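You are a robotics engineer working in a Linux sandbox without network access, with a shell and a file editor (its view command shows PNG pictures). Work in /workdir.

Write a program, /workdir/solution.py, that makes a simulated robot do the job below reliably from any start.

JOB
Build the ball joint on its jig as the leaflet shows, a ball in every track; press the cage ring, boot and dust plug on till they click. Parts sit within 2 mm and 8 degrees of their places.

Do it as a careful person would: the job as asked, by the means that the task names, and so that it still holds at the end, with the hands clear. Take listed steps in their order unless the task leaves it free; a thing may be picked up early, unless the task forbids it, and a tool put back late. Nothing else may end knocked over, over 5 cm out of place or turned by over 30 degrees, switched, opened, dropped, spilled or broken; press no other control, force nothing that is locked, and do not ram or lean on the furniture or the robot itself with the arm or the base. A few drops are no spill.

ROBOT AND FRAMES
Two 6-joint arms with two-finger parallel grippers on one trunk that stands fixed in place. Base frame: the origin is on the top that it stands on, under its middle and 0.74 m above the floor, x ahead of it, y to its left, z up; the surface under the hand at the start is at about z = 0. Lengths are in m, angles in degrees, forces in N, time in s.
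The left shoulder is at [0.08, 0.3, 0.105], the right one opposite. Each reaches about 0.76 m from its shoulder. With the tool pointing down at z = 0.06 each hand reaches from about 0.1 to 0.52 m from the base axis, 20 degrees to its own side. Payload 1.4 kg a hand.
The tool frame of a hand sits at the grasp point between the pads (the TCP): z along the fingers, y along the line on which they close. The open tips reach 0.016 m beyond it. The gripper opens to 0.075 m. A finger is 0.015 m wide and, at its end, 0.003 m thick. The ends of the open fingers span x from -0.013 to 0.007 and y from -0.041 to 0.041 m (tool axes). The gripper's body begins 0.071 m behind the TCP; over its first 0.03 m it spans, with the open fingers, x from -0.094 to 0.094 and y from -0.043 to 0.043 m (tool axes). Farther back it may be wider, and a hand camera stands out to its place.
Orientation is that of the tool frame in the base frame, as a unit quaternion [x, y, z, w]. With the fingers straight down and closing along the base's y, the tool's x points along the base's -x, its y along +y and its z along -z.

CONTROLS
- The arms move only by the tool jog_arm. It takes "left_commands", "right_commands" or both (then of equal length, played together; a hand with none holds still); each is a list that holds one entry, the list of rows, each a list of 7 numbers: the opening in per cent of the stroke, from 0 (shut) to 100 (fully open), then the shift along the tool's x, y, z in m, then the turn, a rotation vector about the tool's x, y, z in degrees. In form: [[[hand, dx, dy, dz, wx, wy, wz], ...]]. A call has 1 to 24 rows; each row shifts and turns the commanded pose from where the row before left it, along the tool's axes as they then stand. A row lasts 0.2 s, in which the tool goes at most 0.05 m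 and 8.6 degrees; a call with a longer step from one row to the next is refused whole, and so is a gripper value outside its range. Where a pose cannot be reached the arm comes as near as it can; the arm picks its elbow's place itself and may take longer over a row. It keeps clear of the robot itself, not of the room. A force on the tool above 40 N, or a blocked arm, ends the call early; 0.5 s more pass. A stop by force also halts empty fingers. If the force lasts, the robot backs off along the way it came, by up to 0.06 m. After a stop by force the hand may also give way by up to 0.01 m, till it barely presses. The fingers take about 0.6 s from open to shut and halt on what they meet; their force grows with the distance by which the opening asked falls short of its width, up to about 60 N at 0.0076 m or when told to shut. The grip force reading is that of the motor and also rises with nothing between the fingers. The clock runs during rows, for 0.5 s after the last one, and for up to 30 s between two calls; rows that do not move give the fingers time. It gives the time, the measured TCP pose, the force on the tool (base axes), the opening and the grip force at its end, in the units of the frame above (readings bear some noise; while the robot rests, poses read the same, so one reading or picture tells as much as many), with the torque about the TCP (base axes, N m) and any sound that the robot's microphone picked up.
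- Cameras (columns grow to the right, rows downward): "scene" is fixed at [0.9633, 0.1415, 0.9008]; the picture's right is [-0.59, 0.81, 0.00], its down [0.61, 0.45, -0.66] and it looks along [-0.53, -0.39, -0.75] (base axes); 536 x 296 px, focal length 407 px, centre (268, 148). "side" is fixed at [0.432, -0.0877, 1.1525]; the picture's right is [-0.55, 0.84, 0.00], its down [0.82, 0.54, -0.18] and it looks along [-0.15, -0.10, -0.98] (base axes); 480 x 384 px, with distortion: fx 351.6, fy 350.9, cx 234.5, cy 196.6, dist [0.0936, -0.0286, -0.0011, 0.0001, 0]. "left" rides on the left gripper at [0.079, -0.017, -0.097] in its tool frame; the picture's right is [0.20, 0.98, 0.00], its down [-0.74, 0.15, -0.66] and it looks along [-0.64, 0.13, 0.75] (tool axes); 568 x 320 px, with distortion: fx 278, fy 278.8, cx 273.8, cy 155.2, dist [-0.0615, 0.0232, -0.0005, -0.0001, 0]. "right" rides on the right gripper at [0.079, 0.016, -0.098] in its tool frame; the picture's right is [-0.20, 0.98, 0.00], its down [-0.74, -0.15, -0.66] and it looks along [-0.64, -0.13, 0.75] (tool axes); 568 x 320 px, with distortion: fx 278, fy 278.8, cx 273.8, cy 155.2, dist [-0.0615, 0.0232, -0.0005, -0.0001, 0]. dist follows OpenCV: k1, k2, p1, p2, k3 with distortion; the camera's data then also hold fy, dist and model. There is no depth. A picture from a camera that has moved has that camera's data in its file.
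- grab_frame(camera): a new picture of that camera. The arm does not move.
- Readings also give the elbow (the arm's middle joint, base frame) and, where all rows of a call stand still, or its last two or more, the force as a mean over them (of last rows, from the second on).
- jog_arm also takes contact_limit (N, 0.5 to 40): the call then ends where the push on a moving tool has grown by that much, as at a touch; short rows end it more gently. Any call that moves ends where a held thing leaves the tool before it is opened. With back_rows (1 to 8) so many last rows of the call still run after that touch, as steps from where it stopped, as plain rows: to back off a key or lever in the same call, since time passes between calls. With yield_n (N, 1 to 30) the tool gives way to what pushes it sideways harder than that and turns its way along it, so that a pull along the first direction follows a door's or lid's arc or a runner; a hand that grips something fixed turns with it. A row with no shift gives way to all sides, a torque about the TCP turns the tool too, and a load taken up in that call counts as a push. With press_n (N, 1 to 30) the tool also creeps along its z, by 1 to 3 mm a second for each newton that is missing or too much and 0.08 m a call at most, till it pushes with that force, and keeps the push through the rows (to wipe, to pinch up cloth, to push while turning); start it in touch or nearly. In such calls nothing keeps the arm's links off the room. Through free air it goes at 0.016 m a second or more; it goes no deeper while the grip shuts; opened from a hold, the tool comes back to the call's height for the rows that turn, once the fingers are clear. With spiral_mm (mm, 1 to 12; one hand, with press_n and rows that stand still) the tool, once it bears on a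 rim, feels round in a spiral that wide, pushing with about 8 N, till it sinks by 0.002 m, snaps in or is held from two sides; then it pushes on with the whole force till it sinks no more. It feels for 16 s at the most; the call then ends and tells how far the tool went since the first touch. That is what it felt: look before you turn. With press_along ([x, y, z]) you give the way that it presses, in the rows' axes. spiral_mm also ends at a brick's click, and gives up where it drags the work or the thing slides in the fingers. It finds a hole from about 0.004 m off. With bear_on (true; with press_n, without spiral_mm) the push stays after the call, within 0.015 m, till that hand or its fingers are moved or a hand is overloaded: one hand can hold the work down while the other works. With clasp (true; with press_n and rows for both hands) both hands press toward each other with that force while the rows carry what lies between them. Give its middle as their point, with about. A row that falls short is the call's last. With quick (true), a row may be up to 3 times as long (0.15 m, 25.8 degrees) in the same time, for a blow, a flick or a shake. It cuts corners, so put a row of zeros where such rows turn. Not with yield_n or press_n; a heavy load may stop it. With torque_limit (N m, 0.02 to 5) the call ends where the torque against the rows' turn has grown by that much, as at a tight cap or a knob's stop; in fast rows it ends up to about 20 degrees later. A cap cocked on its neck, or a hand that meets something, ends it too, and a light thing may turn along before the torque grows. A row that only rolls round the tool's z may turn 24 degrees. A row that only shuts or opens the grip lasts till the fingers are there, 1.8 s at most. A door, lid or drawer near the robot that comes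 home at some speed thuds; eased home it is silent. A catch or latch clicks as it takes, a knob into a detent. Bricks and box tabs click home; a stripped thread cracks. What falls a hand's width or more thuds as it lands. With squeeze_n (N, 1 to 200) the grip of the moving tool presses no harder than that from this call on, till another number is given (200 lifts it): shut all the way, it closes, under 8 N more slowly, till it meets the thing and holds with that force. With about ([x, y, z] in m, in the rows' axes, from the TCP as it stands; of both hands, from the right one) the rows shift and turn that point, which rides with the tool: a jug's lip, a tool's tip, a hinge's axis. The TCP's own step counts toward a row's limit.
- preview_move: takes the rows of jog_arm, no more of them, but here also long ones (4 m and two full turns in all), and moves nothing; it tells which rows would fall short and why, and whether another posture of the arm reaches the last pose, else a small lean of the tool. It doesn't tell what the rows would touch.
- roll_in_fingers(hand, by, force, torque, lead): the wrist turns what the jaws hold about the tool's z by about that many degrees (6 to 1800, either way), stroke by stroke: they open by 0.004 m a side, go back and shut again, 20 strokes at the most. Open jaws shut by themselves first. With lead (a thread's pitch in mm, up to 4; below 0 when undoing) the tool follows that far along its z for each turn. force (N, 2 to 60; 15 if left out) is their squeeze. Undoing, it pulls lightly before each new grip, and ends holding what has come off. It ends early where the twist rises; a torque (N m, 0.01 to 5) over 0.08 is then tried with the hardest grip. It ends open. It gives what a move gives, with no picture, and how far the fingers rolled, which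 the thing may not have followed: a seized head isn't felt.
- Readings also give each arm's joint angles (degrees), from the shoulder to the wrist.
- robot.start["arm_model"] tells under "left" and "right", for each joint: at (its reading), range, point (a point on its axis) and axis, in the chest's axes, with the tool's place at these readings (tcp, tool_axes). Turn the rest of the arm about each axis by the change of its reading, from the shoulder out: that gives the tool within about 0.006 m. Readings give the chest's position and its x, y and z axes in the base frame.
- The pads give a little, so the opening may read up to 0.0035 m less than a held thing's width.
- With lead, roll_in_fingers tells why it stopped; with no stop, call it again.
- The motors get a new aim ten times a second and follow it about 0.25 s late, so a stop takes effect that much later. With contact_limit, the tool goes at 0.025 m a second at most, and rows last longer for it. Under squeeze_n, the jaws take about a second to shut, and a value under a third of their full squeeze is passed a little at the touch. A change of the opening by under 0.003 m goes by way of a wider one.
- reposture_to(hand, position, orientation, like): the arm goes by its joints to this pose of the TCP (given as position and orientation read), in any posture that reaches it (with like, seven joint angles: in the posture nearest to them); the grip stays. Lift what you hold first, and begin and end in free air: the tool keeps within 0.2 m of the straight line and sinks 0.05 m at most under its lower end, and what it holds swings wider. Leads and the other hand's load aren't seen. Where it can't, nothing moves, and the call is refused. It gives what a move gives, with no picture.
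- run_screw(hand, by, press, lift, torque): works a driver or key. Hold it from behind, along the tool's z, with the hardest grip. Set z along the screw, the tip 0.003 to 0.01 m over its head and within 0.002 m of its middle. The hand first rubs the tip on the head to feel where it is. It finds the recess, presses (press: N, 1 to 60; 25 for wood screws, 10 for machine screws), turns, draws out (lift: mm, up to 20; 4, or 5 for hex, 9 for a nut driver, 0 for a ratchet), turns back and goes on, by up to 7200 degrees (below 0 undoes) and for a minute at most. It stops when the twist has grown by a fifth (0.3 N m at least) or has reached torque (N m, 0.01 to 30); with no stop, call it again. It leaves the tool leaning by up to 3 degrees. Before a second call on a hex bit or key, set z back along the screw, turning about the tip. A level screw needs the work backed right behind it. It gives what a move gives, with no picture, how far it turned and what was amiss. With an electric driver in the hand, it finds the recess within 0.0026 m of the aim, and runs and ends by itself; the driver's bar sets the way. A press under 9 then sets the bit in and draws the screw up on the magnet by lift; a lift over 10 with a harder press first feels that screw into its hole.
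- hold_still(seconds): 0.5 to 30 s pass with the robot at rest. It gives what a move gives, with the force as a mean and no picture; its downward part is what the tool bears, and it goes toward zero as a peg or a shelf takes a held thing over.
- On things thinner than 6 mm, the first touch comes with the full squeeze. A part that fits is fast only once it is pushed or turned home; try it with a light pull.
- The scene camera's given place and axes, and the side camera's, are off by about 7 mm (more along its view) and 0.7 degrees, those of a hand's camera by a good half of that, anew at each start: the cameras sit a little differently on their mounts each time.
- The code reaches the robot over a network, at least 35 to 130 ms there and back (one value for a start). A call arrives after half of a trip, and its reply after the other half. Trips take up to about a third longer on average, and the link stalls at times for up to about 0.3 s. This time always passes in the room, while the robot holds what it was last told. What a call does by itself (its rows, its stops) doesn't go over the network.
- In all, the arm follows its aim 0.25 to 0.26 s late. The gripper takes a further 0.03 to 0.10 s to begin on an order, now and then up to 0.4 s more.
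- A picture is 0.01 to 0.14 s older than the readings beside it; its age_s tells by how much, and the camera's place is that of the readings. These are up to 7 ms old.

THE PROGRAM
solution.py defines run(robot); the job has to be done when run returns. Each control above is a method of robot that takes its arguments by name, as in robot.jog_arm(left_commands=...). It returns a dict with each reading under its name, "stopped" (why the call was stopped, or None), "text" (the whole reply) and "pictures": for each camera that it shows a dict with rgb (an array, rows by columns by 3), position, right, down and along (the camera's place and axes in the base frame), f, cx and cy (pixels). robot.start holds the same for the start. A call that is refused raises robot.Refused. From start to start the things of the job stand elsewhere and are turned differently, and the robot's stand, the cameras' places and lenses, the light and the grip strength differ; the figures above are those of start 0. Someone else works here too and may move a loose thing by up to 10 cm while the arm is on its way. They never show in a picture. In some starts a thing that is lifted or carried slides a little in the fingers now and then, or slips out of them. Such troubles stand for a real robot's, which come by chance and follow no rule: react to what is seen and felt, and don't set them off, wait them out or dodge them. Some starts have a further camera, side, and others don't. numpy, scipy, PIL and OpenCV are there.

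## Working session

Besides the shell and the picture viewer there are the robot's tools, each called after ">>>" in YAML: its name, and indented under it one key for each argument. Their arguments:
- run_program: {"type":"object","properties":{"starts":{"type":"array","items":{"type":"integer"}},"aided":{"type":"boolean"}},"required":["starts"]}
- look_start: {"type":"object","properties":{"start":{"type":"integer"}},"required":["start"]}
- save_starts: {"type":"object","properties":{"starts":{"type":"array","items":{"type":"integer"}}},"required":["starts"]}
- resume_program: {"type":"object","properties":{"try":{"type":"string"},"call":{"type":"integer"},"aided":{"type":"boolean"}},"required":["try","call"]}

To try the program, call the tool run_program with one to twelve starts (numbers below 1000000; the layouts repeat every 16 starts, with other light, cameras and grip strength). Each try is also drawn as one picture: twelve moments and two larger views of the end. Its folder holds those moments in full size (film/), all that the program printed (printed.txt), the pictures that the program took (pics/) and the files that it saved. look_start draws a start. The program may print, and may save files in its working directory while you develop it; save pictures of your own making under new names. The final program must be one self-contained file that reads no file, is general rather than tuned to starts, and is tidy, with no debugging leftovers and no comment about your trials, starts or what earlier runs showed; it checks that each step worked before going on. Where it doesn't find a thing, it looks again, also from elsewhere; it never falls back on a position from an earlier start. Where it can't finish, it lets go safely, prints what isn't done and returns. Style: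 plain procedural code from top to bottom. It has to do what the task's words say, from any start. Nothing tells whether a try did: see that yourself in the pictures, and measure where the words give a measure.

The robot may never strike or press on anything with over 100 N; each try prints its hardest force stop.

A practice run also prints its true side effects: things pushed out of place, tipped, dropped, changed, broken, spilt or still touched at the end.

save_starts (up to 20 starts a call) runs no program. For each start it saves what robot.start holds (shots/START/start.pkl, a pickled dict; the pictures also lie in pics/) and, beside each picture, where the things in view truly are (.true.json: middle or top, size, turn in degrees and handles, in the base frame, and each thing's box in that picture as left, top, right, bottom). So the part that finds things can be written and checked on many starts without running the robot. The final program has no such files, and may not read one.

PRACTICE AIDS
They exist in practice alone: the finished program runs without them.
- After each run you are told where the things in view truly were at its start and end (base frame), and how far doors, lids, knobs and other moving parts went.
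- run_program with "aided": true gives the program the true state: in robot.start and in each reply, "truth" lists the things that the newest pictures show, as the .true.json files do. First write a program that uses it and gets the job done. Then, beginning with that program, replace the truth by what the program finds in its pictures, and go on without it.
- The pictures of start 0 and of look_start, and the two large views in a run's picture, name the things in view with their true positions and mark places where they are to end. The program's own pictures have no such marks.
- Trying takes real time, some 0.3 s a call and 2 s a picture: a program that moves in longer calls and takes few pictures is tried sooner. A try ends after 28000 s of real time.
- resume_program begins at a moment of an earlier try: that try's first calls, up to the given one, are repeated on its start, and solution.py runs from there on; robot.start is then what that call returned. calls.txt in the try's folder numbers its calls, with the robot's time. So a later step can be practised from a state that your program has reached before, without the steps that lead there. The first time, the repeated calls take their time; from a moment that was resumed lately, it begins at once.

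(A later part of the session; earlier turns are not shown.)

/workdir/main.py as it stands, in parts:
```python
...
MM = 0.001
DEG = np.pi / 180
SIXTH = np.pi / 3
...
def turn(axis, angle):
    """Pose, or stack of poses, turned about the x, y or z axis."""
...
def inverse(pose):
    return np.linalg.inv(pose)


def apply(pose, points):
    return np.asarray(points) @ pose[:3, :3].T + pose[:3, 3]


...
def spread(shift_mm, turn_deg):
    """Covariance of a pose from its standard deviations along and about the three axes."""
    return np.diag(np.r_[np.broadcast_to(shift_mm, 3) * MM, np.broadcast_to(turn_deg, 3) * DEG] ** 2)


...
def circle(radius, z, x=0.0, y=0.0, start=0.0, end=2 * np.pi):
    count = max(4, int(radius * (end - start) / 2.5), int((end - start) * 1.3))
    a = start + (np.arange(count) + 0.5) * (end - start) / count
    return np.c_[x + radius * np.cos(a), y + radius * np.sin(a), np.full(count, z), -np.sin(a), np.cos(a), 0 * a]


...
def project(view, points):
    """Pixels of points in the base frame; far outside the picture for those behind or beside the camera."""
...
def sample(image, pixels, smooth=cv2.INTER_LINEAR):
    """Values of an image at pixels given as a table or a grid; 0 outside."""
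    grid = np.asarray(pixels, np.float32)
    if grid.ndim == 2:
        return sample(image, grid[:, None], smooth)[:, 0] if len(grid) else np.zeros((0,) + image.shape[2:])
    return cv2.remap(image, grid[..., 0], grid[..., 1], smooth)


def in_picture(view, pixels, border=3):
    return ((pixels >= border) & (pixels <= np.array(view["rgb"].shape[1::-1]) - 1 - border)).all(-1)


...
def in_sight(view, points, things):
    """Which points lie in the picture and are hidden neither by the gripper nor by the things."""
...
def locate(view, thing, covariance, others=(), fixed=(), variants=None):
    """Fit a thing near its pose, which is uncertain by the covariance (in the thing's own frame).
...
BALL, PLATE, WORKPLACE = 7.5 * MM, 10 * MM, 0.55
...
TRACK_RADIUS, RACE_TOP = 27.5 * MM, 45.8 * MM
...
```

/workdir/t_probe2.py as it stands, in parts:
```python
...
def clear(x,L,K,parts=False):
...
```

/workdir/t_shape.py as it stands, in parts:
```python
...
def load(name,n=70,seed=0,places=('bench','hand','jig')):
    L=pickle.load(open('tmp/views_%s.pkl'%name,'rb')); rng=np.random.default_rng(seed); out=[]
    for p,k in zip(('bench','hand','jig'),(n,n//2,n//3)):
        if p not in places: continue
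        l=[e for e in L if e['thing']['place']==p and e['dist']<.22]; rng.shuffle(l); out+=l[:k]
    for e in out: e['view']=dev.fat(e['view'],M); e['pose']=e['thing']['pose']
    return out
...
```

```bash
cd /workdir
cat > t_pocket0.py <<'E'
"""collect pocket views: tmp/pockets.pkl"""
import pickle,glob,sys,numpy as np,main as M,dev,cv2
from main import *
out=[]
for d in sorted(glob.glob('runs/%s_*'%sys.argv[1])):
    N=pickle.load(open(d+'/notes.pkl','rb'))
    for i,(w,v,f) in enumerate(N):
        on=[t for t in v['things'] if t['place']=='jig']; kinds=[t['kind'] for t in on]
        if w=='jig' and f is not None and f['score']>.5 and 'inner race' in kinds and 'cage ring' not in kinds and not any(t['place']=='hand' and t['kind']!='ball' for t in v['things']):
            v=dict(v); v['camera']=v['jig']@inverse(f['pose'])@v['camera']; v['tool']=v['jig']@inverse(f['pose'])@v['tool']
            out.append(dict(run=d[5:],i=i,view=v))
print(len(out)); pickle.dump(out,open('tmp/pockets.pkl','wb'))
E
python3 t_pocket0.py '01[789]'
cat > t_pocket1.py <<'E'
import pickle,glob,sys,numpy as np,main as M,dev,cv2
from main import *
L=pickle.load(open('tmp/pockets.pkl','rb')); rows=[]; crops=[]
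def glint(view,things,middle):
    eye=view['camera'][:3,3]; toward=(eye-middle)/np.linalg.norm(eye-middle)
    axes=np.linalg.svd([toward])[2][1:]; g=np.array([(a,b) for a in np.arange(-5,5.1,.7) for b in np.arange(-5,5.1,.7) if a*a+b*b<25])*MM
    half=toward+[0,0,1]; half/=np.linalg.norm(half)
    n=half*BALL*0.8+g@axes*0.8; n/=np.linalg.norm(n,axis=1,keepdims=True); pts=middle+n*BALL
    m=in_sight(view,pts,things)
    if m.sum()<5: return m.mean(),0,0,0
    px=project(view,pts[m]); e=sample(view['energy'],px); t=sample(view['tones'],px).mean(1)
    return m.mean(),np.mean(e/(e+300)),np.percentile(t,95),t.std()
for e in L:
    v=dev.fat(e['view'],M); on=[t for t in v['things'] if t['place']=='jig']; base=[t for t in on if t['kind']=='outer race'][0]['pose']
    things=[t for t in v['things'] if t['place']=='hand' or t['place']=='jig' and t['kind']!='ball']
    for k in range(6):
        c=apply(base@turn('z',(k+.5)*SIXTH),[TRACK_RADIUS,0,0]); c[2]=35.7*MM
        full=any(t['kind']=='ball' and np.linalg.norm(t['pose'][:2,3]-c[:2])<.01 for t in on)
        r=glint(v,things,c); eye=v['camera'][:3,3]
        rows.append((full,*r,np.linalg.norm(eye-c),np.arcsin((eye-c)[2]/np.linalg.norm(eye-c))/DEG,len(crops)))
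        p=project(v,c+[0,0,.004]); crops.append((e['run'],e['i'],cv2.getRectSubPix(v['rgb'],(50,50),(float(p[0]),float(p[1])))[::-1,::-1]))
R=np.array(rows,float); pickle.dump((R,crops),open('tmp/pocketrows.pkl','wb'))
for lo,hi in ((.3,.5),(.5,.7),(.7,.9),(.9,1.1)):
    for full in (0,1):
        m=(R[:,0]==full)&(R[:,1]>=lo)&(R[:,1]<hi); print(lo,full,m.sum(),[np.percentile(R[m,j],[0,2,50,98,100]).round(2 if j==2 else 0).tolist() for j in (2,3,4)])
E
python3 t_pocket1.py
```

```text
309
0.3 0 52 [[0.15, 0.16, 0.49, 0.9, 0.93], [93.0, 98.0, 140.0, 177.0, 188.0], [4.0, 6.0, 19.0, 29.0, 30.0]]
0.3 1 36 [[0.48, 0.48, 0.63, 0.79, 0.81], [160.0, 161.0, 184.0, 237.0, 238.0], [5.0, 6.0, 18.0, 32.0, 32.0]]
0.5 0 105 [[0.14, 0.16, 0.34, 0.59, 0.84], [96.0, 103.0, 143.0, 168.0, 170.0], [6.0, 7.0, 18.0, 26.0, 30.0]]
0.5 1 62 [[0.51, 0.52, 0.65, 0.79, 0.82], [149.0, 151.0, 207.0, 242.0, 248.0], [12.0, 12.0, 24.0, 35.0, 36.0]]
0.7 0 243 [[0.14, 0.16, 0.29, 0.42, 0.49], [94.0, 108.0, 138.0, 162.0, 176.0], [5.0, 9.0, 16.0, 22.0, 25.0]]
0.7 1 207 [[0.53, 0.56, 0.68, 0.78, 0.82], [158.0, 179.0, 217.0, 239.0, 246.0], [14.0, 18.0, 28.0, 39.0, 42.0]]
0.9 0 339 [[0.06, 0.07, 0.2, 0.35, 0.4], [93.0, 108.0, 135.0, 180.0, 219.0], [4.0, 5.0, 12.0, 25.0, 40.0]]
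0.9 1 351 [[0.58, 0.61, 0.7, 0.78, 0.79], [192.0, 199.0, 223.0, 241.0, 247.0], [20.0, 23.0, 32.0, 41.0, 43.0]]
```

```bash
cd /workdir && cat > t_pocket2.py <<'E'
import pickle,glob,sys,numpy as np,main as M,dev,cv2
from main import *
rows=[]; ims=[]
def glitter(view,things,middle):
    toward=view['camera'][:3,3]-middle; toward/=np.linalg.norm(toward)
    spots=np.array([(a,b) for a in range(-7,8) for b in range(-7,8) if a*a+b*b<51])*.075@np.linalg.svd([toward])[2][1:]
    n=(toward+[0,0,1])/np.linalg.norm(toward+[0,0,1])*.8+spots; pts=middle+n/np.linalg.norm(n,axis=1,keepdims=True)*BALL
    m=in_sight(view,pts,things)
    if m.mean()<.7: return np.nan
    e=sample(view['energy'],project(view,pts[m])); return np.mean(e/(e+300))
for d in sorted(glob.glob('runs/01[789]_*')):
    N=pickle.load(open(d+'/notes.pkl','rb'))
    for i,(w,v,f) in enumerate(N):
        on=[t for t in v['things'] if t['place']=='jig']; kinds=[t['kind'] for t in on]
        if w.startswith('observe') and 'inner race' in kinds and 'cage ring' not in kinds:
            v=dev.fat(v,M); c=apply(v['jig'],[[0,0,.04]]); dist=np.linalg.norm(c-v['camera'][:3,3])
            if dist>.33 or not in_picture(v,project(v,c),30)[0]: continue
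            fit=locate(v,on[0],spread(3,.7),[],[t for t in on[1:] if t['kind']!='ball'])
            if fit is None or fit['score']<.5: continue
            A=v['jig']@inverse(fit['pose']); v['camera']=A@v['camera']; v['tool']=A@v['tool']
            base=[t for t in on if t['kind']=='outer race'][0]['pose']; things=[t for t in on if t['kind']!='ball']
            for k in range(6):
                c=apply(base@turn('z',(k+.5)*SIXTH),[TRACK_RADIUS,0,0]); c[2]=35.7*MM; eye=v['camera'][:3,3]
                full=any(t['kind']=='ball' and np.linalg.norm(t['pose'][:2,3]-c[:2])<.01 for t in on)
                st=d.endswith('019_start10') and i>=116 and np.linalg.norm(c[:2]-v['jig'][:2,3]-[.0235,.014])<.01
                rows.append((full+st,glitter(v,things,c),glitter(v,things,c+[0,0,.0145]),np.linalg.norm(eye-c),np.arcsin((eye-c)[2]/np.linalg.norm(eye-c))/DEG))
R=np.array(rows); pickle.dump(R,open('tmp/pocketrows2.pkl','wb'))
for lo,hi in ((0,.2),(.2,.26),(.26,.4)):
    for full in (0,1,2):
        m=(R[:,0]==full)&(R[:,3]>=lo)&(R[:,3]<hi)
        if m.sum(): print(lo,full,m.sum(),np.isfinite(R[m,1]).sum(),[np.nanpercentile(R[m,j],[0,10,50,90,100]).round(2).tolist() for j in (1,2)])
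for lo,hi in ((0,40),(40,50),(50,60),(60,90)):
    for full in (0,1,2):
        m=(R[:,0]==full)&(R[:,4]>=lo)&(R[:,4]<hi)
        if m.sum(): print('elev',lo,full,m.sum(),np.isfinite(R[m,1]).sum(),[np.nanpercentile(R[m,j],[0,10,50,90,100]).round(2).tolist() for j in (1,2)])
E
python3 t_pocket2.py 2>&1 | grep -v -i warn
```

```text
0 0 48 29 [[0.08, 0.22, 0.44, 0.45, 0.52], [0.08, 0.15, 0.63, 0.66, 0.67]]
0 1 122 62 [[0.57, 0.63, 0.7, 0.75, 0.76], [0.1, 0.15, 0.39, 0.57, 0.67]]
0.2 0 215 103 [[0.11, 0.21, 0.4, 0.48, 0.63], [0.05, 0.26, 0.36, 0.56, 0.66]]
0.2 1 1289 688 [[0.52, 0.64, 0.71, 0.76, 0.81], [0.09, 0.25, 0.4, 0.63, 0.79]]
0.26 0 166 69 [[0.16, 0.34, 0.38, 0.5, 0.75], [0.06, 0.23, 0.4, 0.52, 0.7]]
0.26 1 614 220 [[0.62, 0.67, 0.72, 0.77, 0.84], [0.05, 0.21, 0.38, 0.58, 0.83]]
elev 0 0 198 72 [[0.28, 0.35, 0.39, 0.47, 0.75], [0.05, 0.23, 0.33, 0.52, 0.7]]
elev 0 1 802 207 [[0.6, 0.65, 0.71, 0.76, 0.84], [0.05, 0.18, 0.33, 0.58, 0.79]]
elev 40 0 188 97 [[0.19, 0.21, 0.41, 0.49, 0.59], [0.25, 0.26, 0.39, 0.65, 0.68]]
elev 40 1 892 459 [[0.56, 0.65, 0.72, 0.76, 0.82], [0.15, 0.26, 0.4, 0.63, 0.83]]
elev 50 0 23 16 [[0.08, 0.13, 0.39, 0.47, 0.48], [0.08, 0.13, 0.38, 0.55, 0.61]]
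elev 50 1 288 271 [[0.57, 0.63, 0.71, 0.75, 0.79], [0.15, 0.36, 0.46, 0.64, 0.79]]
elev 60 0 20 16 [[0.11, 0.21, 0.36, 0.47, 0.52], [0.17, 0.21, 0.29, 0.45, 0.51]]
elev 60 1 43 33 [[0.52, 0.63, 0.74, 0.77, 0.8], [0.32, 0.5, 0.61, 0.71, 0.76]]
```

```bash
cd /workdir && cat > t_pocket3.py <<'E'
import pickle,glob,sys,numpy as np,main as M,dev,cv2
from main import *
rows=[]
def feats(view,things,middle):
    toward=view['camera'][:3,3]-middle; toward/=np.linalg.norm(toward)
    spots=np.array([(a,b) for a in range(-7,8) for b in range(-7,8) if a*a+b*b<51])*.07@np.linalg.svd([toward])[2][1:]
    n=(toward+[0,0,1])/np.linalg.norm(toward+[0,0,1])*.9+spots; pts=middle+n/np.linalg.norm(n,axis=1,keepdims=True)*BALL
    m=in_sight(view,pts,things)
    if m.mean()<.7: return [np.nan]*6
    px=project(view,pts[m]); e=sample(view['energy'],px); b=sample(view['tones'][...,2],px); eb=sample(view['eb'],px)
    return [np.mean(e/(e+300)),np.mean(eb/(eb+100)),np.percentile(b,90),np.percentile(b,90)-np.percentile(b,10),np.mean(sample(view['log'],px)),np.percentile(b,90)/view['ref']]
def add(v,on,held,stack=False):
    b=v['tones'][...,2]; v['eb']=(cv2.Sobel(b,-1,1,0)/8)**2+(cv2.Sobel(b,-1,0,1)/8)**2; v['log']=abs(b-cv2.GaussianBlur(b,(0,0),2))
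    base=[t for t in on if t['kind']=='outer race'][0]['pose']; things=[t for t in on if t['kind']!='ball']+held
    top=apply(base,circle(37.3,26)[:,:3]*MM); top=top[in_sight(v,top+[0,0,.001],things)]; v['ref']=np.median(sample(b,project(v,top))) if len(top) else np.nan
    for k in range(6):
        c=apply(base@turn('z',(k+.5)*SIXTH),[TRACK_RADIUS,0,0]); c[2]=35.7*MM; eye=v['camera'][:3,3]
        full=any(t['kind']=='ball' and np.linalg.norm(t['pose'][:2,3]-c[:2])<.01 for t in on)
        st=stack and np.linalg.norm(c[:2]-v['jig'][:2,3]-[.0235,.014])<.01
        rows.append((int(full)+int(st),np.linalg.norm(eye-c),np.arcsin((eye-c)[2]/np.linalg.norm(eye-c))/DEG,*feats(v,things,c),*feats(v,things,c+[0,0,.0145])))
for e in pickle.load(open('tmp/pockets.pkl','rb')):
    v=dev.fat(e['view'],M); add(v,[t for t in v['things'] if t['place']=='jig'],[t for t in v['things'] if t['place']=='hand'],e['run']=='019_start10' and e['i']>=116)
for d in sorted(glob.glob('runs/01[789]_*')):
    N=pickle.load(open(d+'/notes.pkl','rb'))
    for i,(w,v,f) in enumerate(N):
        on=[t for t in v['things'] if t['place']=='jig']; kinds=[t['kind'] for t in on]
        if w.startswith('observe') and 'inner race' in kinds and 'cage ring' not in kinds:
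            v=dev.fat(v,M); c=apply(v['jig'],[[0,0,.04]]); dist=np.linalg.norm(c-v['camera'][:3,3])
            if dist>.3 or not in_picture(v,project(v,c),30)[0]: continue
            fit=locate(v,on[0],spread(3,.7),[],[t for t in on[1:] if t['kind']!='ball'])
            if fit is None or fit['score']<.5: continue
            A=v['jig']@inverse(fit['pose']); v['camera']=A@v['camera']; v['tool']=A@v['tool']
            add(v,on,[],d.endswith('019_start10') and i>=116)
R=np.array(rows); pickle.dump(R,open('tmp/pocketrows3.pkl','wb'))
E
python3 t_pocket3.py; python3 - <<'E' 2>&1 | grep -v -i warn
import pickle,numpy as np
R=pickle.load(open('/workdir/tmp/pocketrows3.pkl','rb'))
for name,sel in (('close',R[:,1]<.17),('far steep',(R[:,1]>=.17)&(R[:,2]>45)),('far low',(R[:,1]>=.17)&(R[:,2]<=45))):
    print(name)
    for full in (0,1):
        m=(R[:,0]==full)&sel&np.isfinite(R[:,3]); print(' ',full,m.sum(),[np.nanpercentile(R[m,j],[50,98,100] if full==0 else [0,2,50]).round(2 if j in(3,4,8) else 0).tolist() for j in range(3,9)])
print('stack')
for lo,hi in ((20,45),(45,55),(55,90)):
  for full in (0,1,2):
    m=(R[:,0]==full)&(R[:,2]>lo)&(R[:,2]<=hi)&np.isfinite(R[:,9])
    if m.sum(): print(' ',lo,full,m.sum(),[np.nanpercentile(R[m,j+6],[50,98,100] if full<2 else [0,10,50]).round(2 if j in(3,4,8) else 0).tolist() for j in range(3,9)])
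E
```

```text
close
  0 361 [[0.23, 0.4, 0.52], [0.2, 0.45, 0.53], [119.0, 148.0, 169.0], [30.0, 69.0, 79.0], [4.0, 10.0, 13.0], [0.71, 0.87, 0.97]]
  1 421 [[0.51, 0.58, 0.7], [0.51, 0.58, 0.7], [163.0, 190.0, 217.0], [34.0, 55.0, 86.0], [9.0, 12.0, 15.0], [0.95, 1.05, 1.28]]
far steep
  0 352 [[0.3, 0.57, 0.59], [0.32, 0.58, 0.6], [123.0, 169.0, 239.0], [43.0, 104.0, 114.0], [6.0, 14.0, 16.0], [0.71, 0.89, 1.04]]
  1 758 [[0.5, 0.57, 0.69], [0.5, 0.57, 0.7], [155.0, 186.0, 212.0], [24.0, 46.0, 67.0], [9.0, 11.0, 15.0], [0.84, 0.97, 1.2]]
far low
  0 120 [[0.4, 0.63, 0.76], [0.39, 0.67, 0.76], [124.0, 153.0, 216.0], [38.0, 79.0, 89.0], [10.0, 16.0, 18.0], [0.73, 0.9, 1.21]]
  1 485 [[0.54, 0.6, 0.71], [0.55, 0.61, 0.72], [173.0, 184.0, 209.0], [33.0, 42.0, 57.0], [9.0, 11.0, 15.0], [0.94, 0.99, 1.18]]
stack
  20 0 323 [[0.38, 0.66, 0.81], [0.41, 0.65, 0.81], [184.0, 229.0, 252.0], [52.0, 95.0, 119.0], [7.0, 15.0, 26.0], [1.06, 1.19, 1.33]]
  20 1 1234 [[0.34, 0.7, 0.84], [0.35, 0.69, 0.83], [181.0, 228.0, 257.0], [44.0, 93.0, 136.0], [6.0, 17.0, 29.0], [1.02, 1.19, 1.27]]
  20 2 13 [[0.39, 0.44, 0.57], [0.4, 0.44, 0.58], [205.0, 214.0, 222.0], [42.0, 45.0, 53.0], [7.0, 8.0, 11.0], [1.05, 1.11, 1.24]]
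  45 0 299 [[0.38, 0.69, 0.73], [0.39, 0.65, 0.72], [162.0, 210.0, 233.0], [62.0, 113.0, 140.0], [8.0, 15.0, 19.0], [0.99, 1.08, 1.24]]
  45 1 709 [[0.42, 0.74, 0.81], [0.42, 0.71, 0.76], [170.0, 229.0, 253.0], [71.0, 129.0, 156.0], [9.0, 17.0, 21.0], [0.96, 1.13, 1.26]]
  45 2 5 [[0.47, 0.48, 0.51], [0.48, 0.48, 0.52], [216.0, 221.0, 229.0], [53.0, 55.0, 61.0], [9.0, 9.0, 11.0], [1.12, 1.12, 1.28]]
  55 0 371 [[0.26, 0.52, 0.55], [0.27, 0.53, 0.58], [147.0, 190.0, 235.0], [48.0, 99.0, 113.0], [5.0, 10.0, 13.0], [0.87, 1.03, 1.12]]
  55 1 585 [[0.45, 0.7, 0.78], [0.45, 0.69, 0.77], [158.0, 200.0, 223.0], [76.0, 121.0, 133.0], [9.0, 17.0, 20.0], [0.93, 1.12, 1.26]]
  55 2 5 [[0.54, 0.55, 0.66], [0.54, 0.55, 0.66], [224.0, 226.0, 231.0], [58.0, 59.0, 74.0], [11.0, 12.0, 13.0], [0.95, 0.98, 1.04]]
```

```bash
cd /workdir && ls && wc -l src/*.py && cat build.sh && cat solution.py
```

```text
__pycache__
build.sh
dev.py
dev2.py
ed.py
ex_lib.py
ex_vis.py
fit_arm.py
fit_fing.py
fit_fing0.py
fit_jig.py
fit_jig2.py
fit_parts.py
kin0.py
lg.py
main.py
montage.py
pics
runs
shots
show.py
sm.py
solution.py
src
start0
t_ball0.py
t_ball1.py
t_ball2.py
t_ball3.py
t_ball4.py
t_ball5.py
t_ball6.py
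t_bare.py
t_blue.py
t_bundle0.py
t_bundle0b.py
t_bundle1.py
t_bundle2.py
t_calib.py
t_chart.py
t_collect.py
t_data.py
t_gauge.py
t_gauge2.py
t_grip.py
t_lay2.py
t_layout.py
t_parts.py
t_parts2.py
t_plan.py
t_pocket0.py
t_pocket1.py
t_pocket2.py
t_pocket3.py
t_probe.py
t_probe2.py
t_rec.py
t_shape.py
t_shape_boot.py
t_shape_inner.py
t_shape_rest.py
t_slide.py
t_stiff.py
t_views.py
tmp
    94 src/p01_head.py
    82 src/p02_kin.py
   161 src/p03_shapes.py
   249 src/p04_vision.py
   128 src/p05_calib.py
   156 src/p06_motion.py
   170 src/p07_plan.py
   202 src/p08_jig.py
   317 src/p09_survey.py
   145 src/p10_grasp.py
   173 src/p11_take.py
   165 src/p12_place.py
    87 src/p13_job.py
  2129 total
#!/bin/bash
cd /workdir; cat src/p[0-9]*.py | sed -e :a -e '/^\n*$/{$d;N;ba' -e '}' > main.py; python3 -c "import ast;ast.parse(open('/workdir/main.py').read())"
import sys; sys.path.insert(0,'/workdir')
from main import *
import dev2
def body(job):
    prepare(job); print('missing',missing(job))
    for kind in ORDER:
        job['snap'](kind); fit_part(job,kind)
    job['snap']('end'); stand_clear(job); print('DONE'); print('DONE',file=sys.__stdout__)
def run(robot): dev2.wrap_run(robot,body)
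```

```bash
cd /workdir && cat src/p01*.py src/p02*.py src/p03*.py
```

```text
"""Build the ball joint on its jig: outer race, ball cage, inner race, six balls, cage ring, boot, dust plug.

The hand cameras find each part by fitting its known edges to a picture. The jig serves as the
target against which the arms' readings are corrected. Lengths are in m, angles in radians unless
a name says otherwise, and poses are 4 x 4 matrices.
"""
import re
from contextlib import suppress

import cv2
import numpy as np
from scipy import ndimage
from scipy.spatial.transform import Rotation

MM = 0.001
DEG = np.pi / 180
SIXTH = np.pi / 3
SIDE = {"left": 1.0, "right": -1.0}
OTHER = {"left": "right", "right": "left"}


class Trouble(Exception):
    """The job cannot go on; the message says why."""


class Mishap(Trouble):
    """A step did not work out, but may if it is tried again."""


# ---------------------------------------------------------------- poses

def turn(axis, angle):
    """Pose, or stack of poses, turned about the x, y or z axis."""
    angle = np.asarray(angle, float)
    i, j = {"x": (1, 2), "y": (2, 0), "z": (0, 1)}[axis]
    pose = np.tile(np.eye(4), angle.shape + (1, 1))
    pose[..., i, i] = pose[..., j, j] = np.cos(angle)
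    pose[..., j, i] = np.sin(angle)
    pose[..., i, j] = -np.sin(angle)
    return pose


def shift(x=0.0, y=0.0, z=0.0):
    pose = np.eye(4)
    pose[:3, 3] = x, y, z
    return pose


def step_to_pose(step):
    """Pose from a shift and a rotation vector."""
    pose = shift(*step[:3])
    pose[:3, :3] = Rotation.from_rotvec(step[3:]).as_matrix()
    return pose


def pose_to_step(pose):
    return np.r_[pose[:3, 3], Rotation.from_matrix(pose[:3, :3]).as_rotvec()]


def inverse(pose):
    return np.linalg.inv(pose)


def apply(pose, points):
    return np.asarray(points) @ pose[:3, :3].T + pose[:3, 3]


def wrap(angle, period=2 * np.pi):
    return (angle + period / 2) % period - period / 2


def yaw_of(pose):
    return np.arctan2(pose[1, 0], pose[0, 0])


def tilt_of(pose):
    return np.arccos(np.clip(pose[2, 2], -1, 1))


def upright(pose, z=None):
    """The same place and heading without any tilt."""
    return shift(pose[0, 3], pose[1, 3], pose[2, 3] if z is None else z) @ turn("z", yaw_of(pose))


def pointing(heading, pitch=0.0):
    """Tool orientation: fingers down, camera facing the heading, the tips lifted forward by the pitch."""
    return turn("z", heading) @ turn("y", np.pi - pitch)


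def spread(shift_mm, turn_deg):
    """Covariance of a pose from its standard deviations along and about the three axes."""
    return np.diag(np.r_[np.broadcast_to(shift_mm, 3) * MM, np.broadcast_to(turn_deg, 3) * DEG] ** 2)


# ---------------------------------------------------------------- the arms' geometry

UPPER_ARM, FOREARM, WRIST, TOOL = 0.264, (0.245, 0.06), 0.074, (0.044, 0.1662)
JOINT_RANGE = np.array([[-148, 173], [-88, 118], [2, 175], [-88, 88], [2, 178], [-118, 118]]) * DEG
STROKE = 0.075
TIP = 0.016


def shoulder(hand):
    return np.array([0.06, 0.3 * SIDE[hand], 0.105])


def link_poses(hand, joints):
    """Poses of upper arm, forearm, wrist and tool for one set of joint angles or a stack of them."""
    side, q = SIDE[hand], np.moveaxis(np.asarray(joints), -1, 0)
    upper = shift(*shoulder(hand)) @ turn("z", -side * q[0]) @ shift(0.02) @ turn("y", q[1])
    fore = upper @ shift(z=UPPER_ARM) @ turn("y", q[2] - np.pi / 2)
    wrist = fore @ shift(FOREARM[0], 0, FOREARM[1]) @ turn("y", q[3] - np.pi / 2) @ shift(z=-WRIST)
    tool = wrist @ turn("x", side * (q[4] - np.pi / 2)) @ turn("z", side * q[5]) @ turn("y", np.pi)
    return upper, fore, wrist, tool @ shift(TOOL[0], 0, TOOL[1])


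def tool_pose(hand, joints):
    return link_poses(hand, joints)[3]


def joints_for(hand, pose):
    """Joint angles for a tool pose or a stack of them; NaN where it is too far away."""
    side = SIDE[hand]
    wrist = (pose @ shift(-TOOL[0], 0, -TOOL[1]))[..., :3, 3] - shoulder(hand)
    heading = np.arctan2(wrist[..., 1], wrist[..., 0])
    local = turn("z", -heading) @ pose @ turn("y", np.pi)
    lean = np.arctan2(local[..., 0, 2], local[..., 2, 2])
    out = np.hypot(wrist[..., 0], wrist[..., 1]) - 0.02 + WRIST * np.sin(lean)
    up = wrist[..., 2] + WRIST * np.cos(lean)
    fore = np.hypot(*FOREARM)
    cos = (out ** 2 + up ** 2 - UPPER_ARM ** 2 - fore ** 2) / (2 * UPPER_ARM * fore)
    bend = np.arccos(np.where(abs(cos) <= 1, cos, np.nan))
    lift = np.arctan2(out, up) - np.arctan2(fore * np.sin(bend), UPPER_ARM + fore * cos)
    elbow = bend + np.arctan2(FOREARM[1], FOREARM[0])
    sway = np.pi / 2 - side * np.arcsin(np.clip(local[..., 1, 2], -1, 1))
    roll = side * np.arctan2(local[..., 1, 0], local[..., 1, 1])
    return np.stack([-side * heading, lift, elbow, np.pi + lean - lift - elbow, sway, roll], -1)


def joint_room(joints):
    """Angle left to the nearest joint end, a nearly straight elbow counting as one; below 0 if out of reach."""
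    room = np.minimum(joints - JOINT_RANGE[:, 0], JOINT_RANGE[:, 1] - joints).min(-1)
    return np.nan_to_num(np.minimum(room, (joints[..., 2] - 18 * DEG) / 3), nan=-1.0)


def beads(start, end, count):
    """Spheres (x, y, z, radius in mm) in a row."""
    return np.linspace(start, end, count) * MM


def link_spheres(hand, opening):
    """Spheres that enclose upper arm, forearm, wrist and tool, each in its own frame."""
    tool = [beads((-44, 0, -170, 38), (-44, 0, -110, 38), 3), beads((20, 0, -135, 14), (60, 0, -112, 14), 3),
            beads((86, -17 * SIDE[hand], -106, 20), (86, -17 * SIDE[hand], -106, 20), 1)]
    for side in (-1, 1):
        y = side * opening / MM / 2
        tool += [beads((-78, side * 28, -86, 20), (-10, side * 28, -86, 20), 3),
                 beads((3, y + side * 1.3, 13, 3), (2, y + side * 3.7, -10, 4), 4),
                 beads((-4.5, y + side * 1.3, 13, 3), (-22, y + side * 3.7, -10, 4), 4),
                 beads((-1, y + side * 7, -24, 8), (-6, y + side * 13, -54, 14), 3),
                 beads((-30, y + side * 7, -24, 8), (-78, y + side * 10, -70, 16), 4)]
    return [beads((0, 0, 60, 40), (0, 0, 264, 42), 6),
            np.vstack([beads((10, 0, 25, 42), (50, 0, 60, 42), 2), beads((95, 0, 60, 36), (245, 0, 60, 40), 5)]),
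            beads((45, 0, 45, 34), (65, 0, 0, 38), 2), np.vstack(tool)]


def arm_spheres(hand, joints, opening, load=None):
    """Middles (postures, spheres, 3) and radii of the spheres of an arm and its load, and each one's link."""
    local = link_spheres(hand, opening)
    if load is not None:
        local[3] = np.vstack([local[3], load])
    poses = link_poses(hand, np.atleast_2d(joints))
    middles = [(pose[:, :3, :3] @ part[:, :3].T + pose[:, :3, 3:]).transpose(0, 2, 1) for pose, part in zip(poses, local)]
    return np.concatenate(middles, 1), np.vstack(local)[:, 3], np.repeat(range(4), [len(part) for part in local])


# ---------------------------------------------------------------- the shapes of jig and parts (mm)
#
# Each shape stands on z = 0. Lobes, bolt holes, cage fingers and hexagon corners lie on its x axis,
# ball tracks 30 degrees from it; the jig's label is on its -x side. A shape has
#   edges   rows of a point and the edge's direction there
#   walls   cones (r0, z0, r1, z1) whose outline depends on the view
#   solid   tells which points lie inside it
#   hull    upright cylinders (x, y, radius, top) that enclose it
#   period  the turn after which it looks the same, 0 if it is round

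def circle(radius, z, x=0.0, y=0.0, start=0.0, end=2 * np.pi):
    count = max(4, int(radius * (end - start) / 2.5), int((end - start) * 1.3))
    a = start + (np.arange(count) + 0.5) * (end - start) / count
    return np.c_[x + radius * np.cos(a), y + radius * np.sin(a), np.full(count, z), -np.sin(a), np.cos(a), 0 * a]


def line(start, end):
    start, span = np.array(start, float), np.subtract(end, start)
    count = max(2, int(np.linalg.norm(span) / 2.5))
    along = (np.arange(count)[:, None] + 0.5) / count
    return np.c_[start + along * span, np.tile(span / np.linalg.norm(span), (count, 1))]


def rectangle(x0, x1, y, z):
    corners = [(x0, -y, z), (x1, -y, z), (x1, y, z), (x0, y, z)]
    return np.vstack([line(corners[i - 1], corners[i]) for i in range(4)])


def sixfold(*edges):
    edges = np.vstack(edges)
    return np.vstack([np.c_[apply(t, edges[:, :3]), apply(t, edges[:, 3:])] for t in turn("z", np.arange(6) * SIXTH)])


def hexagon(corner, z):
    return sixfold(line((corner, 0, z), (corner / 2, corner * np.sin(SIXTH), z)))


def tracked_wall(radius, pitch, track, top, outward):
    """Edges of a cylinder wall into which six ball tracks are cut."""
    land = SIXTH / 2 - np.arccos((radius ** 2 + pitch ** 2 - track ** 2) / (2 * radius * pitch))
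    mouth = np.arccos((radius ** 2 - pitch ** 2 - track ** 2) / (2 * track * pitch))
    start, end = (-mouth, mouth) if outward else (mouth, 2 * np.pi - mouth)
    x, y = radius * np.cos(land), radius * np.sin(land)
    edges = [line((x, side * y, 0), (x, side * y, top)) for side in (-1, 1)]
    for z in (0, top):
        edges += [circle(radius, z, 0, 0, -land, land),
                  circle(track, z, pitch * np.cos(SIXTH / 2), pitch / 2, SIXTH / 2 + start, SIXTH / 2 + end)]
    return sixfold(*edges)


def folded(x, y):
    """Radius of points, and their x and y once turned and mirrored into the first 30 degrees."""
    radius, angle = np.hypot(x, y), abs(wrap(np.arctan2(y, x), SIXTH))
    return radius, radius * np.cos(angle), radius * np.sin(angle)


def off_track(u, v, pitch):
    return np.hypot(u - pitch * np.cos(SIXTH / 2), v - pitch / 2)


def revolved(profile, bore=-1.0):
    """Solid of revolution from its outside (radius, height), bottom to top."""
    radii, heights = np.array(profile, float).T

    def solid(x, y, z):
        radius = np.hypot(x, y)
        return (radius > bore + 0.3) & (radius < np.interp(z, heights, radii, left=0, right=0) - 0.3)
    return solid


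def jig_solid(x, y, z):
    radius, u, v = folded(x, y)
    post = (u + v * np.tan(SIXTH / 2) < np.interp(z, [42.5, 48.5], [8.9, 5.2])) & (z < 48.2)
    discs = radius < np.interp(z, [18.9, 19.0, 22.7, 24.5], [40.5, 27.9, 27.9, 26.2], right=0)
    return post | discs | (abs(x) < 54.9) & (abs(y) < 61) & (z < 9.2)


def outer_solid(x, y, z):
    radius, u, v = folded(x, y)
    return (z > 0) & (z < 25.5) & (radius > 28.95) & (radius < 39.2) & (off_track(u, v, 27.25) > 8.0)


def inner_solid(x, y, z):
    radius, u, v = folded(x, y)
    return (z > 0) & ((radius < 14.85) & (z < 31.9) | (z < 18.9) & (radius < 22.35) & (off_track(u, v, 29.0) > 9.2))


def cage_solid(x, y, z):
    radius, _, v = folded(x, y)
    width = np.interp(radius, [23.7, 27.85], [3.7, 5.8]) * np.interp(z, [14.3, 18.3], [1, 0.2], right=0)
    return (z > 0) & (radius > 23.9) & (radius < 27.65) & ((z < 2.5) | (v < width))


def cage_finger():
    edges = [circle(27.85, 2.7, 0, 0, 0.215, SIXTH - 0.215), circle(23.7, 2.7, 0, 0, 0.164, SIXTH - 0.164)]
    for side in (-1, 1):
        for x, y, tip in ((27.2, 5.95, 27.75), (23.4, 3.85, 24.6)):
            edges += [line((x, side * y, 2.7), (x, side * y, 14.3)), line((x, side * y, 14.3), (tip, side, 18.5))]
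    return np.vstack(edges)


def shape(edges, walls, solid, hull, period=0.0):
    hull = np.array(hull, float) * MM
    return {"edges": np.vstack(edges), "walls": walls, "solid": solid, "hull": hull, "period": period,
            "radius": (np.hypot(hull[:, 0], hull[:, 1]) + hull[:, 2]).max(), "height": hull[:, 3].max()}


SCREWS = [(x, y) for x in (-44.9, 44.9) for y in (-50.9, 50.9)]
BOOT_RIMS = [(42.65, 0), (41.4, 8), (32.3, 16.9), (32.3, 23.65), (28.3, 34.7), (23.85, 44.6), (15.55, 67.9)]
BOOT_FOLDS = [(31, 8.1), (31, 16.8), (24.5, 29), (20, 39), (15.4, 49)]
SHAPES = {
    "jig": shape([rectangle(-55.15, 55.15, 61.3, 9.4), rectangle(-55.15, 55.15, 61.3, 0), circle(40.8, 19.2), circle(40.8, 9.9),
                  circle(28.2, 19.2), hexagon(5.55, 48.5), hexagon(9.2, 24.7),
                  sixfold(line((9.2, 0, 24.7), (9.2, 0, 42.5)), line((9.2, 0, 42.5), (5.55, 0, 48.5)))]
                 + [circle(4.35, 11.7, x, y) for x, y in SCREWS], [], jig_solid,
                 [(0, 0, 60, 10), (0, 0, 41, 25), (0, 0, 9.2, 48.5)] + [(x, y, 9, 12.5) for x, y in SCREWS], np.pi),
    "outer race": shape([circle(39.75, 25.2), circle(39.75, 0.6), tracked_wall(28.75, 27.25, 7.8, 26.1, True),
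                         sixfold(circle(2.1, 26.1, 34.0))], [(39.75, 0, 39.75, 26)], outer_solid, [(0, 0, 40, 26)], SIXTH),
    "ball cage": shape([circle(27.85, 0), circle(23.7, 0), sixfold(cage_finger())], [], cage_solid, [(0, 0, 28, 18.5)], SIXTH),
    "inner race": shape([circle(15.2, 32.1), circle(15.1, 19.1), hexagon(9.5, 33.1), tracked_wall(22.6, 29.0, 9.0, 19.4, False)],
                        [(15.1, 19.6, 15.1, 32)], inner_solid, [(0, 0, 22.5, 19.6), (0, 0, 15.2, 34)], SIXTH),
    "ball": shape([np.zeros((0, 6))], [], lambda x, y, z: x ** 2 + y ** 2 + (z - 7.5) ** 2 < 7.3 ** 2, [(0, 0, 7.5, 15)]),
    "cage ring": shape([circle(27.85, 0), circle(27.9, 10.1), circle(23.75, 10), circle(23.85, 0)], [(27.8, 1, 27.8, 10)],
                       revolved([(27.85, 0.1), (27.85, 9.8)], 23.85), [(0, 0, 28, 12)]),
    "boot": shape([circle(*rim) for rim in BOOT_RIMS] + [circle(11.25, 68.1)], [(15.8, 50, 15.8, 66)],
                  revolved(sorted(BOOT_RIMS + BOOT_FOLDS, key=lambda corner: corner[1])),
                  [(0, 0, 44, 8), (0, 0, 32.5, 25), (0, 0, 28.2, 36), (0, 0, 23.7, 46), (0, 0, 15.6, 69.5)]),
    "dust plug": shape([circle(14.4, 9.8), circle(14.8, 13.2), circle(7.7, 14.3), circle(7.75, 28.4)], [(7.65, 14, 7.65, 28)],
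                       revolved([(10, 0), (10, 9.8), (14.4, 9.9), (14.8, 12.9), (7.7, 13), (7.7, 28.2)]),
                       [(0, 0, 15, 13), (0, 0, 7.5, 29)]),
}


def outline(kind, eye):
    """Edges (m) of a shape as they appear from an eye given in the shape's frame."""
    eye = eye / MM
    edges = [SHAPES[kind]["edges"]]
    facing = np.arctan2(eye[1], eye[0])
    for r0, z0, r1, z1 in SHAPES[kind]["walls"]:
        ratio = (r0 + (r1 - r0) * (eye[2] - z0) / (z1 - z0)) / np.hypot(eye[0], eye[1])
        for a in facing + np.array([-1, 1]) * np.arccos(np.clip(ratio, -1, 1)):
            edges.append(line((r0 * np.cos(a), r0 * np.sin(a), z0), (r1 * np.cos(a), r1 * np.sin(a), z1)))
    if kind == "ball":
        rim = circle(15, 0) * [0.5, 0.5, 1, 1, 1, 1]
        toward = turn("z", facing) @ turn("y", np.arctan2(np.hypot(eye[0], eye[1]), eye[2] - 7.5))
        edges.append(np.c_[apply(toward, rim[:, :3]) + [0, 0, 7.5], apply(toward, rim[:, 3:])])
    return np.vstack(edges) * [MM, MM, MM, 1, 1, 1]


def finger_edges(hand, opening):
    """Outline (m) of the two open fingers as the hand's camera sees it, in the tool frame."""
    edges = []
    for side in (-1, 1):
        def at(x, out, z):
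            return x, side * (opening / MM / 2 + out), z
        edges += [line(at(5.93, 2.62, 15.82), at(5.93, 7.43, -10.83)), line(at(5.93, 7.43, -10.83), at(5.93, 19.64, -40)),
                  line(at(5.93, 0, 15.82), at(5.93, 2.62, 15.82)), line(at(5.93, 0, 15.82), at(-7.28, 0, 15.82)),
                  line(at(-7.28, -0.08, 15.82), at(-49, 2.03, -33))]
    return np.vstack(edges) * [MM, MM, MM, 1, 1, 1]
```

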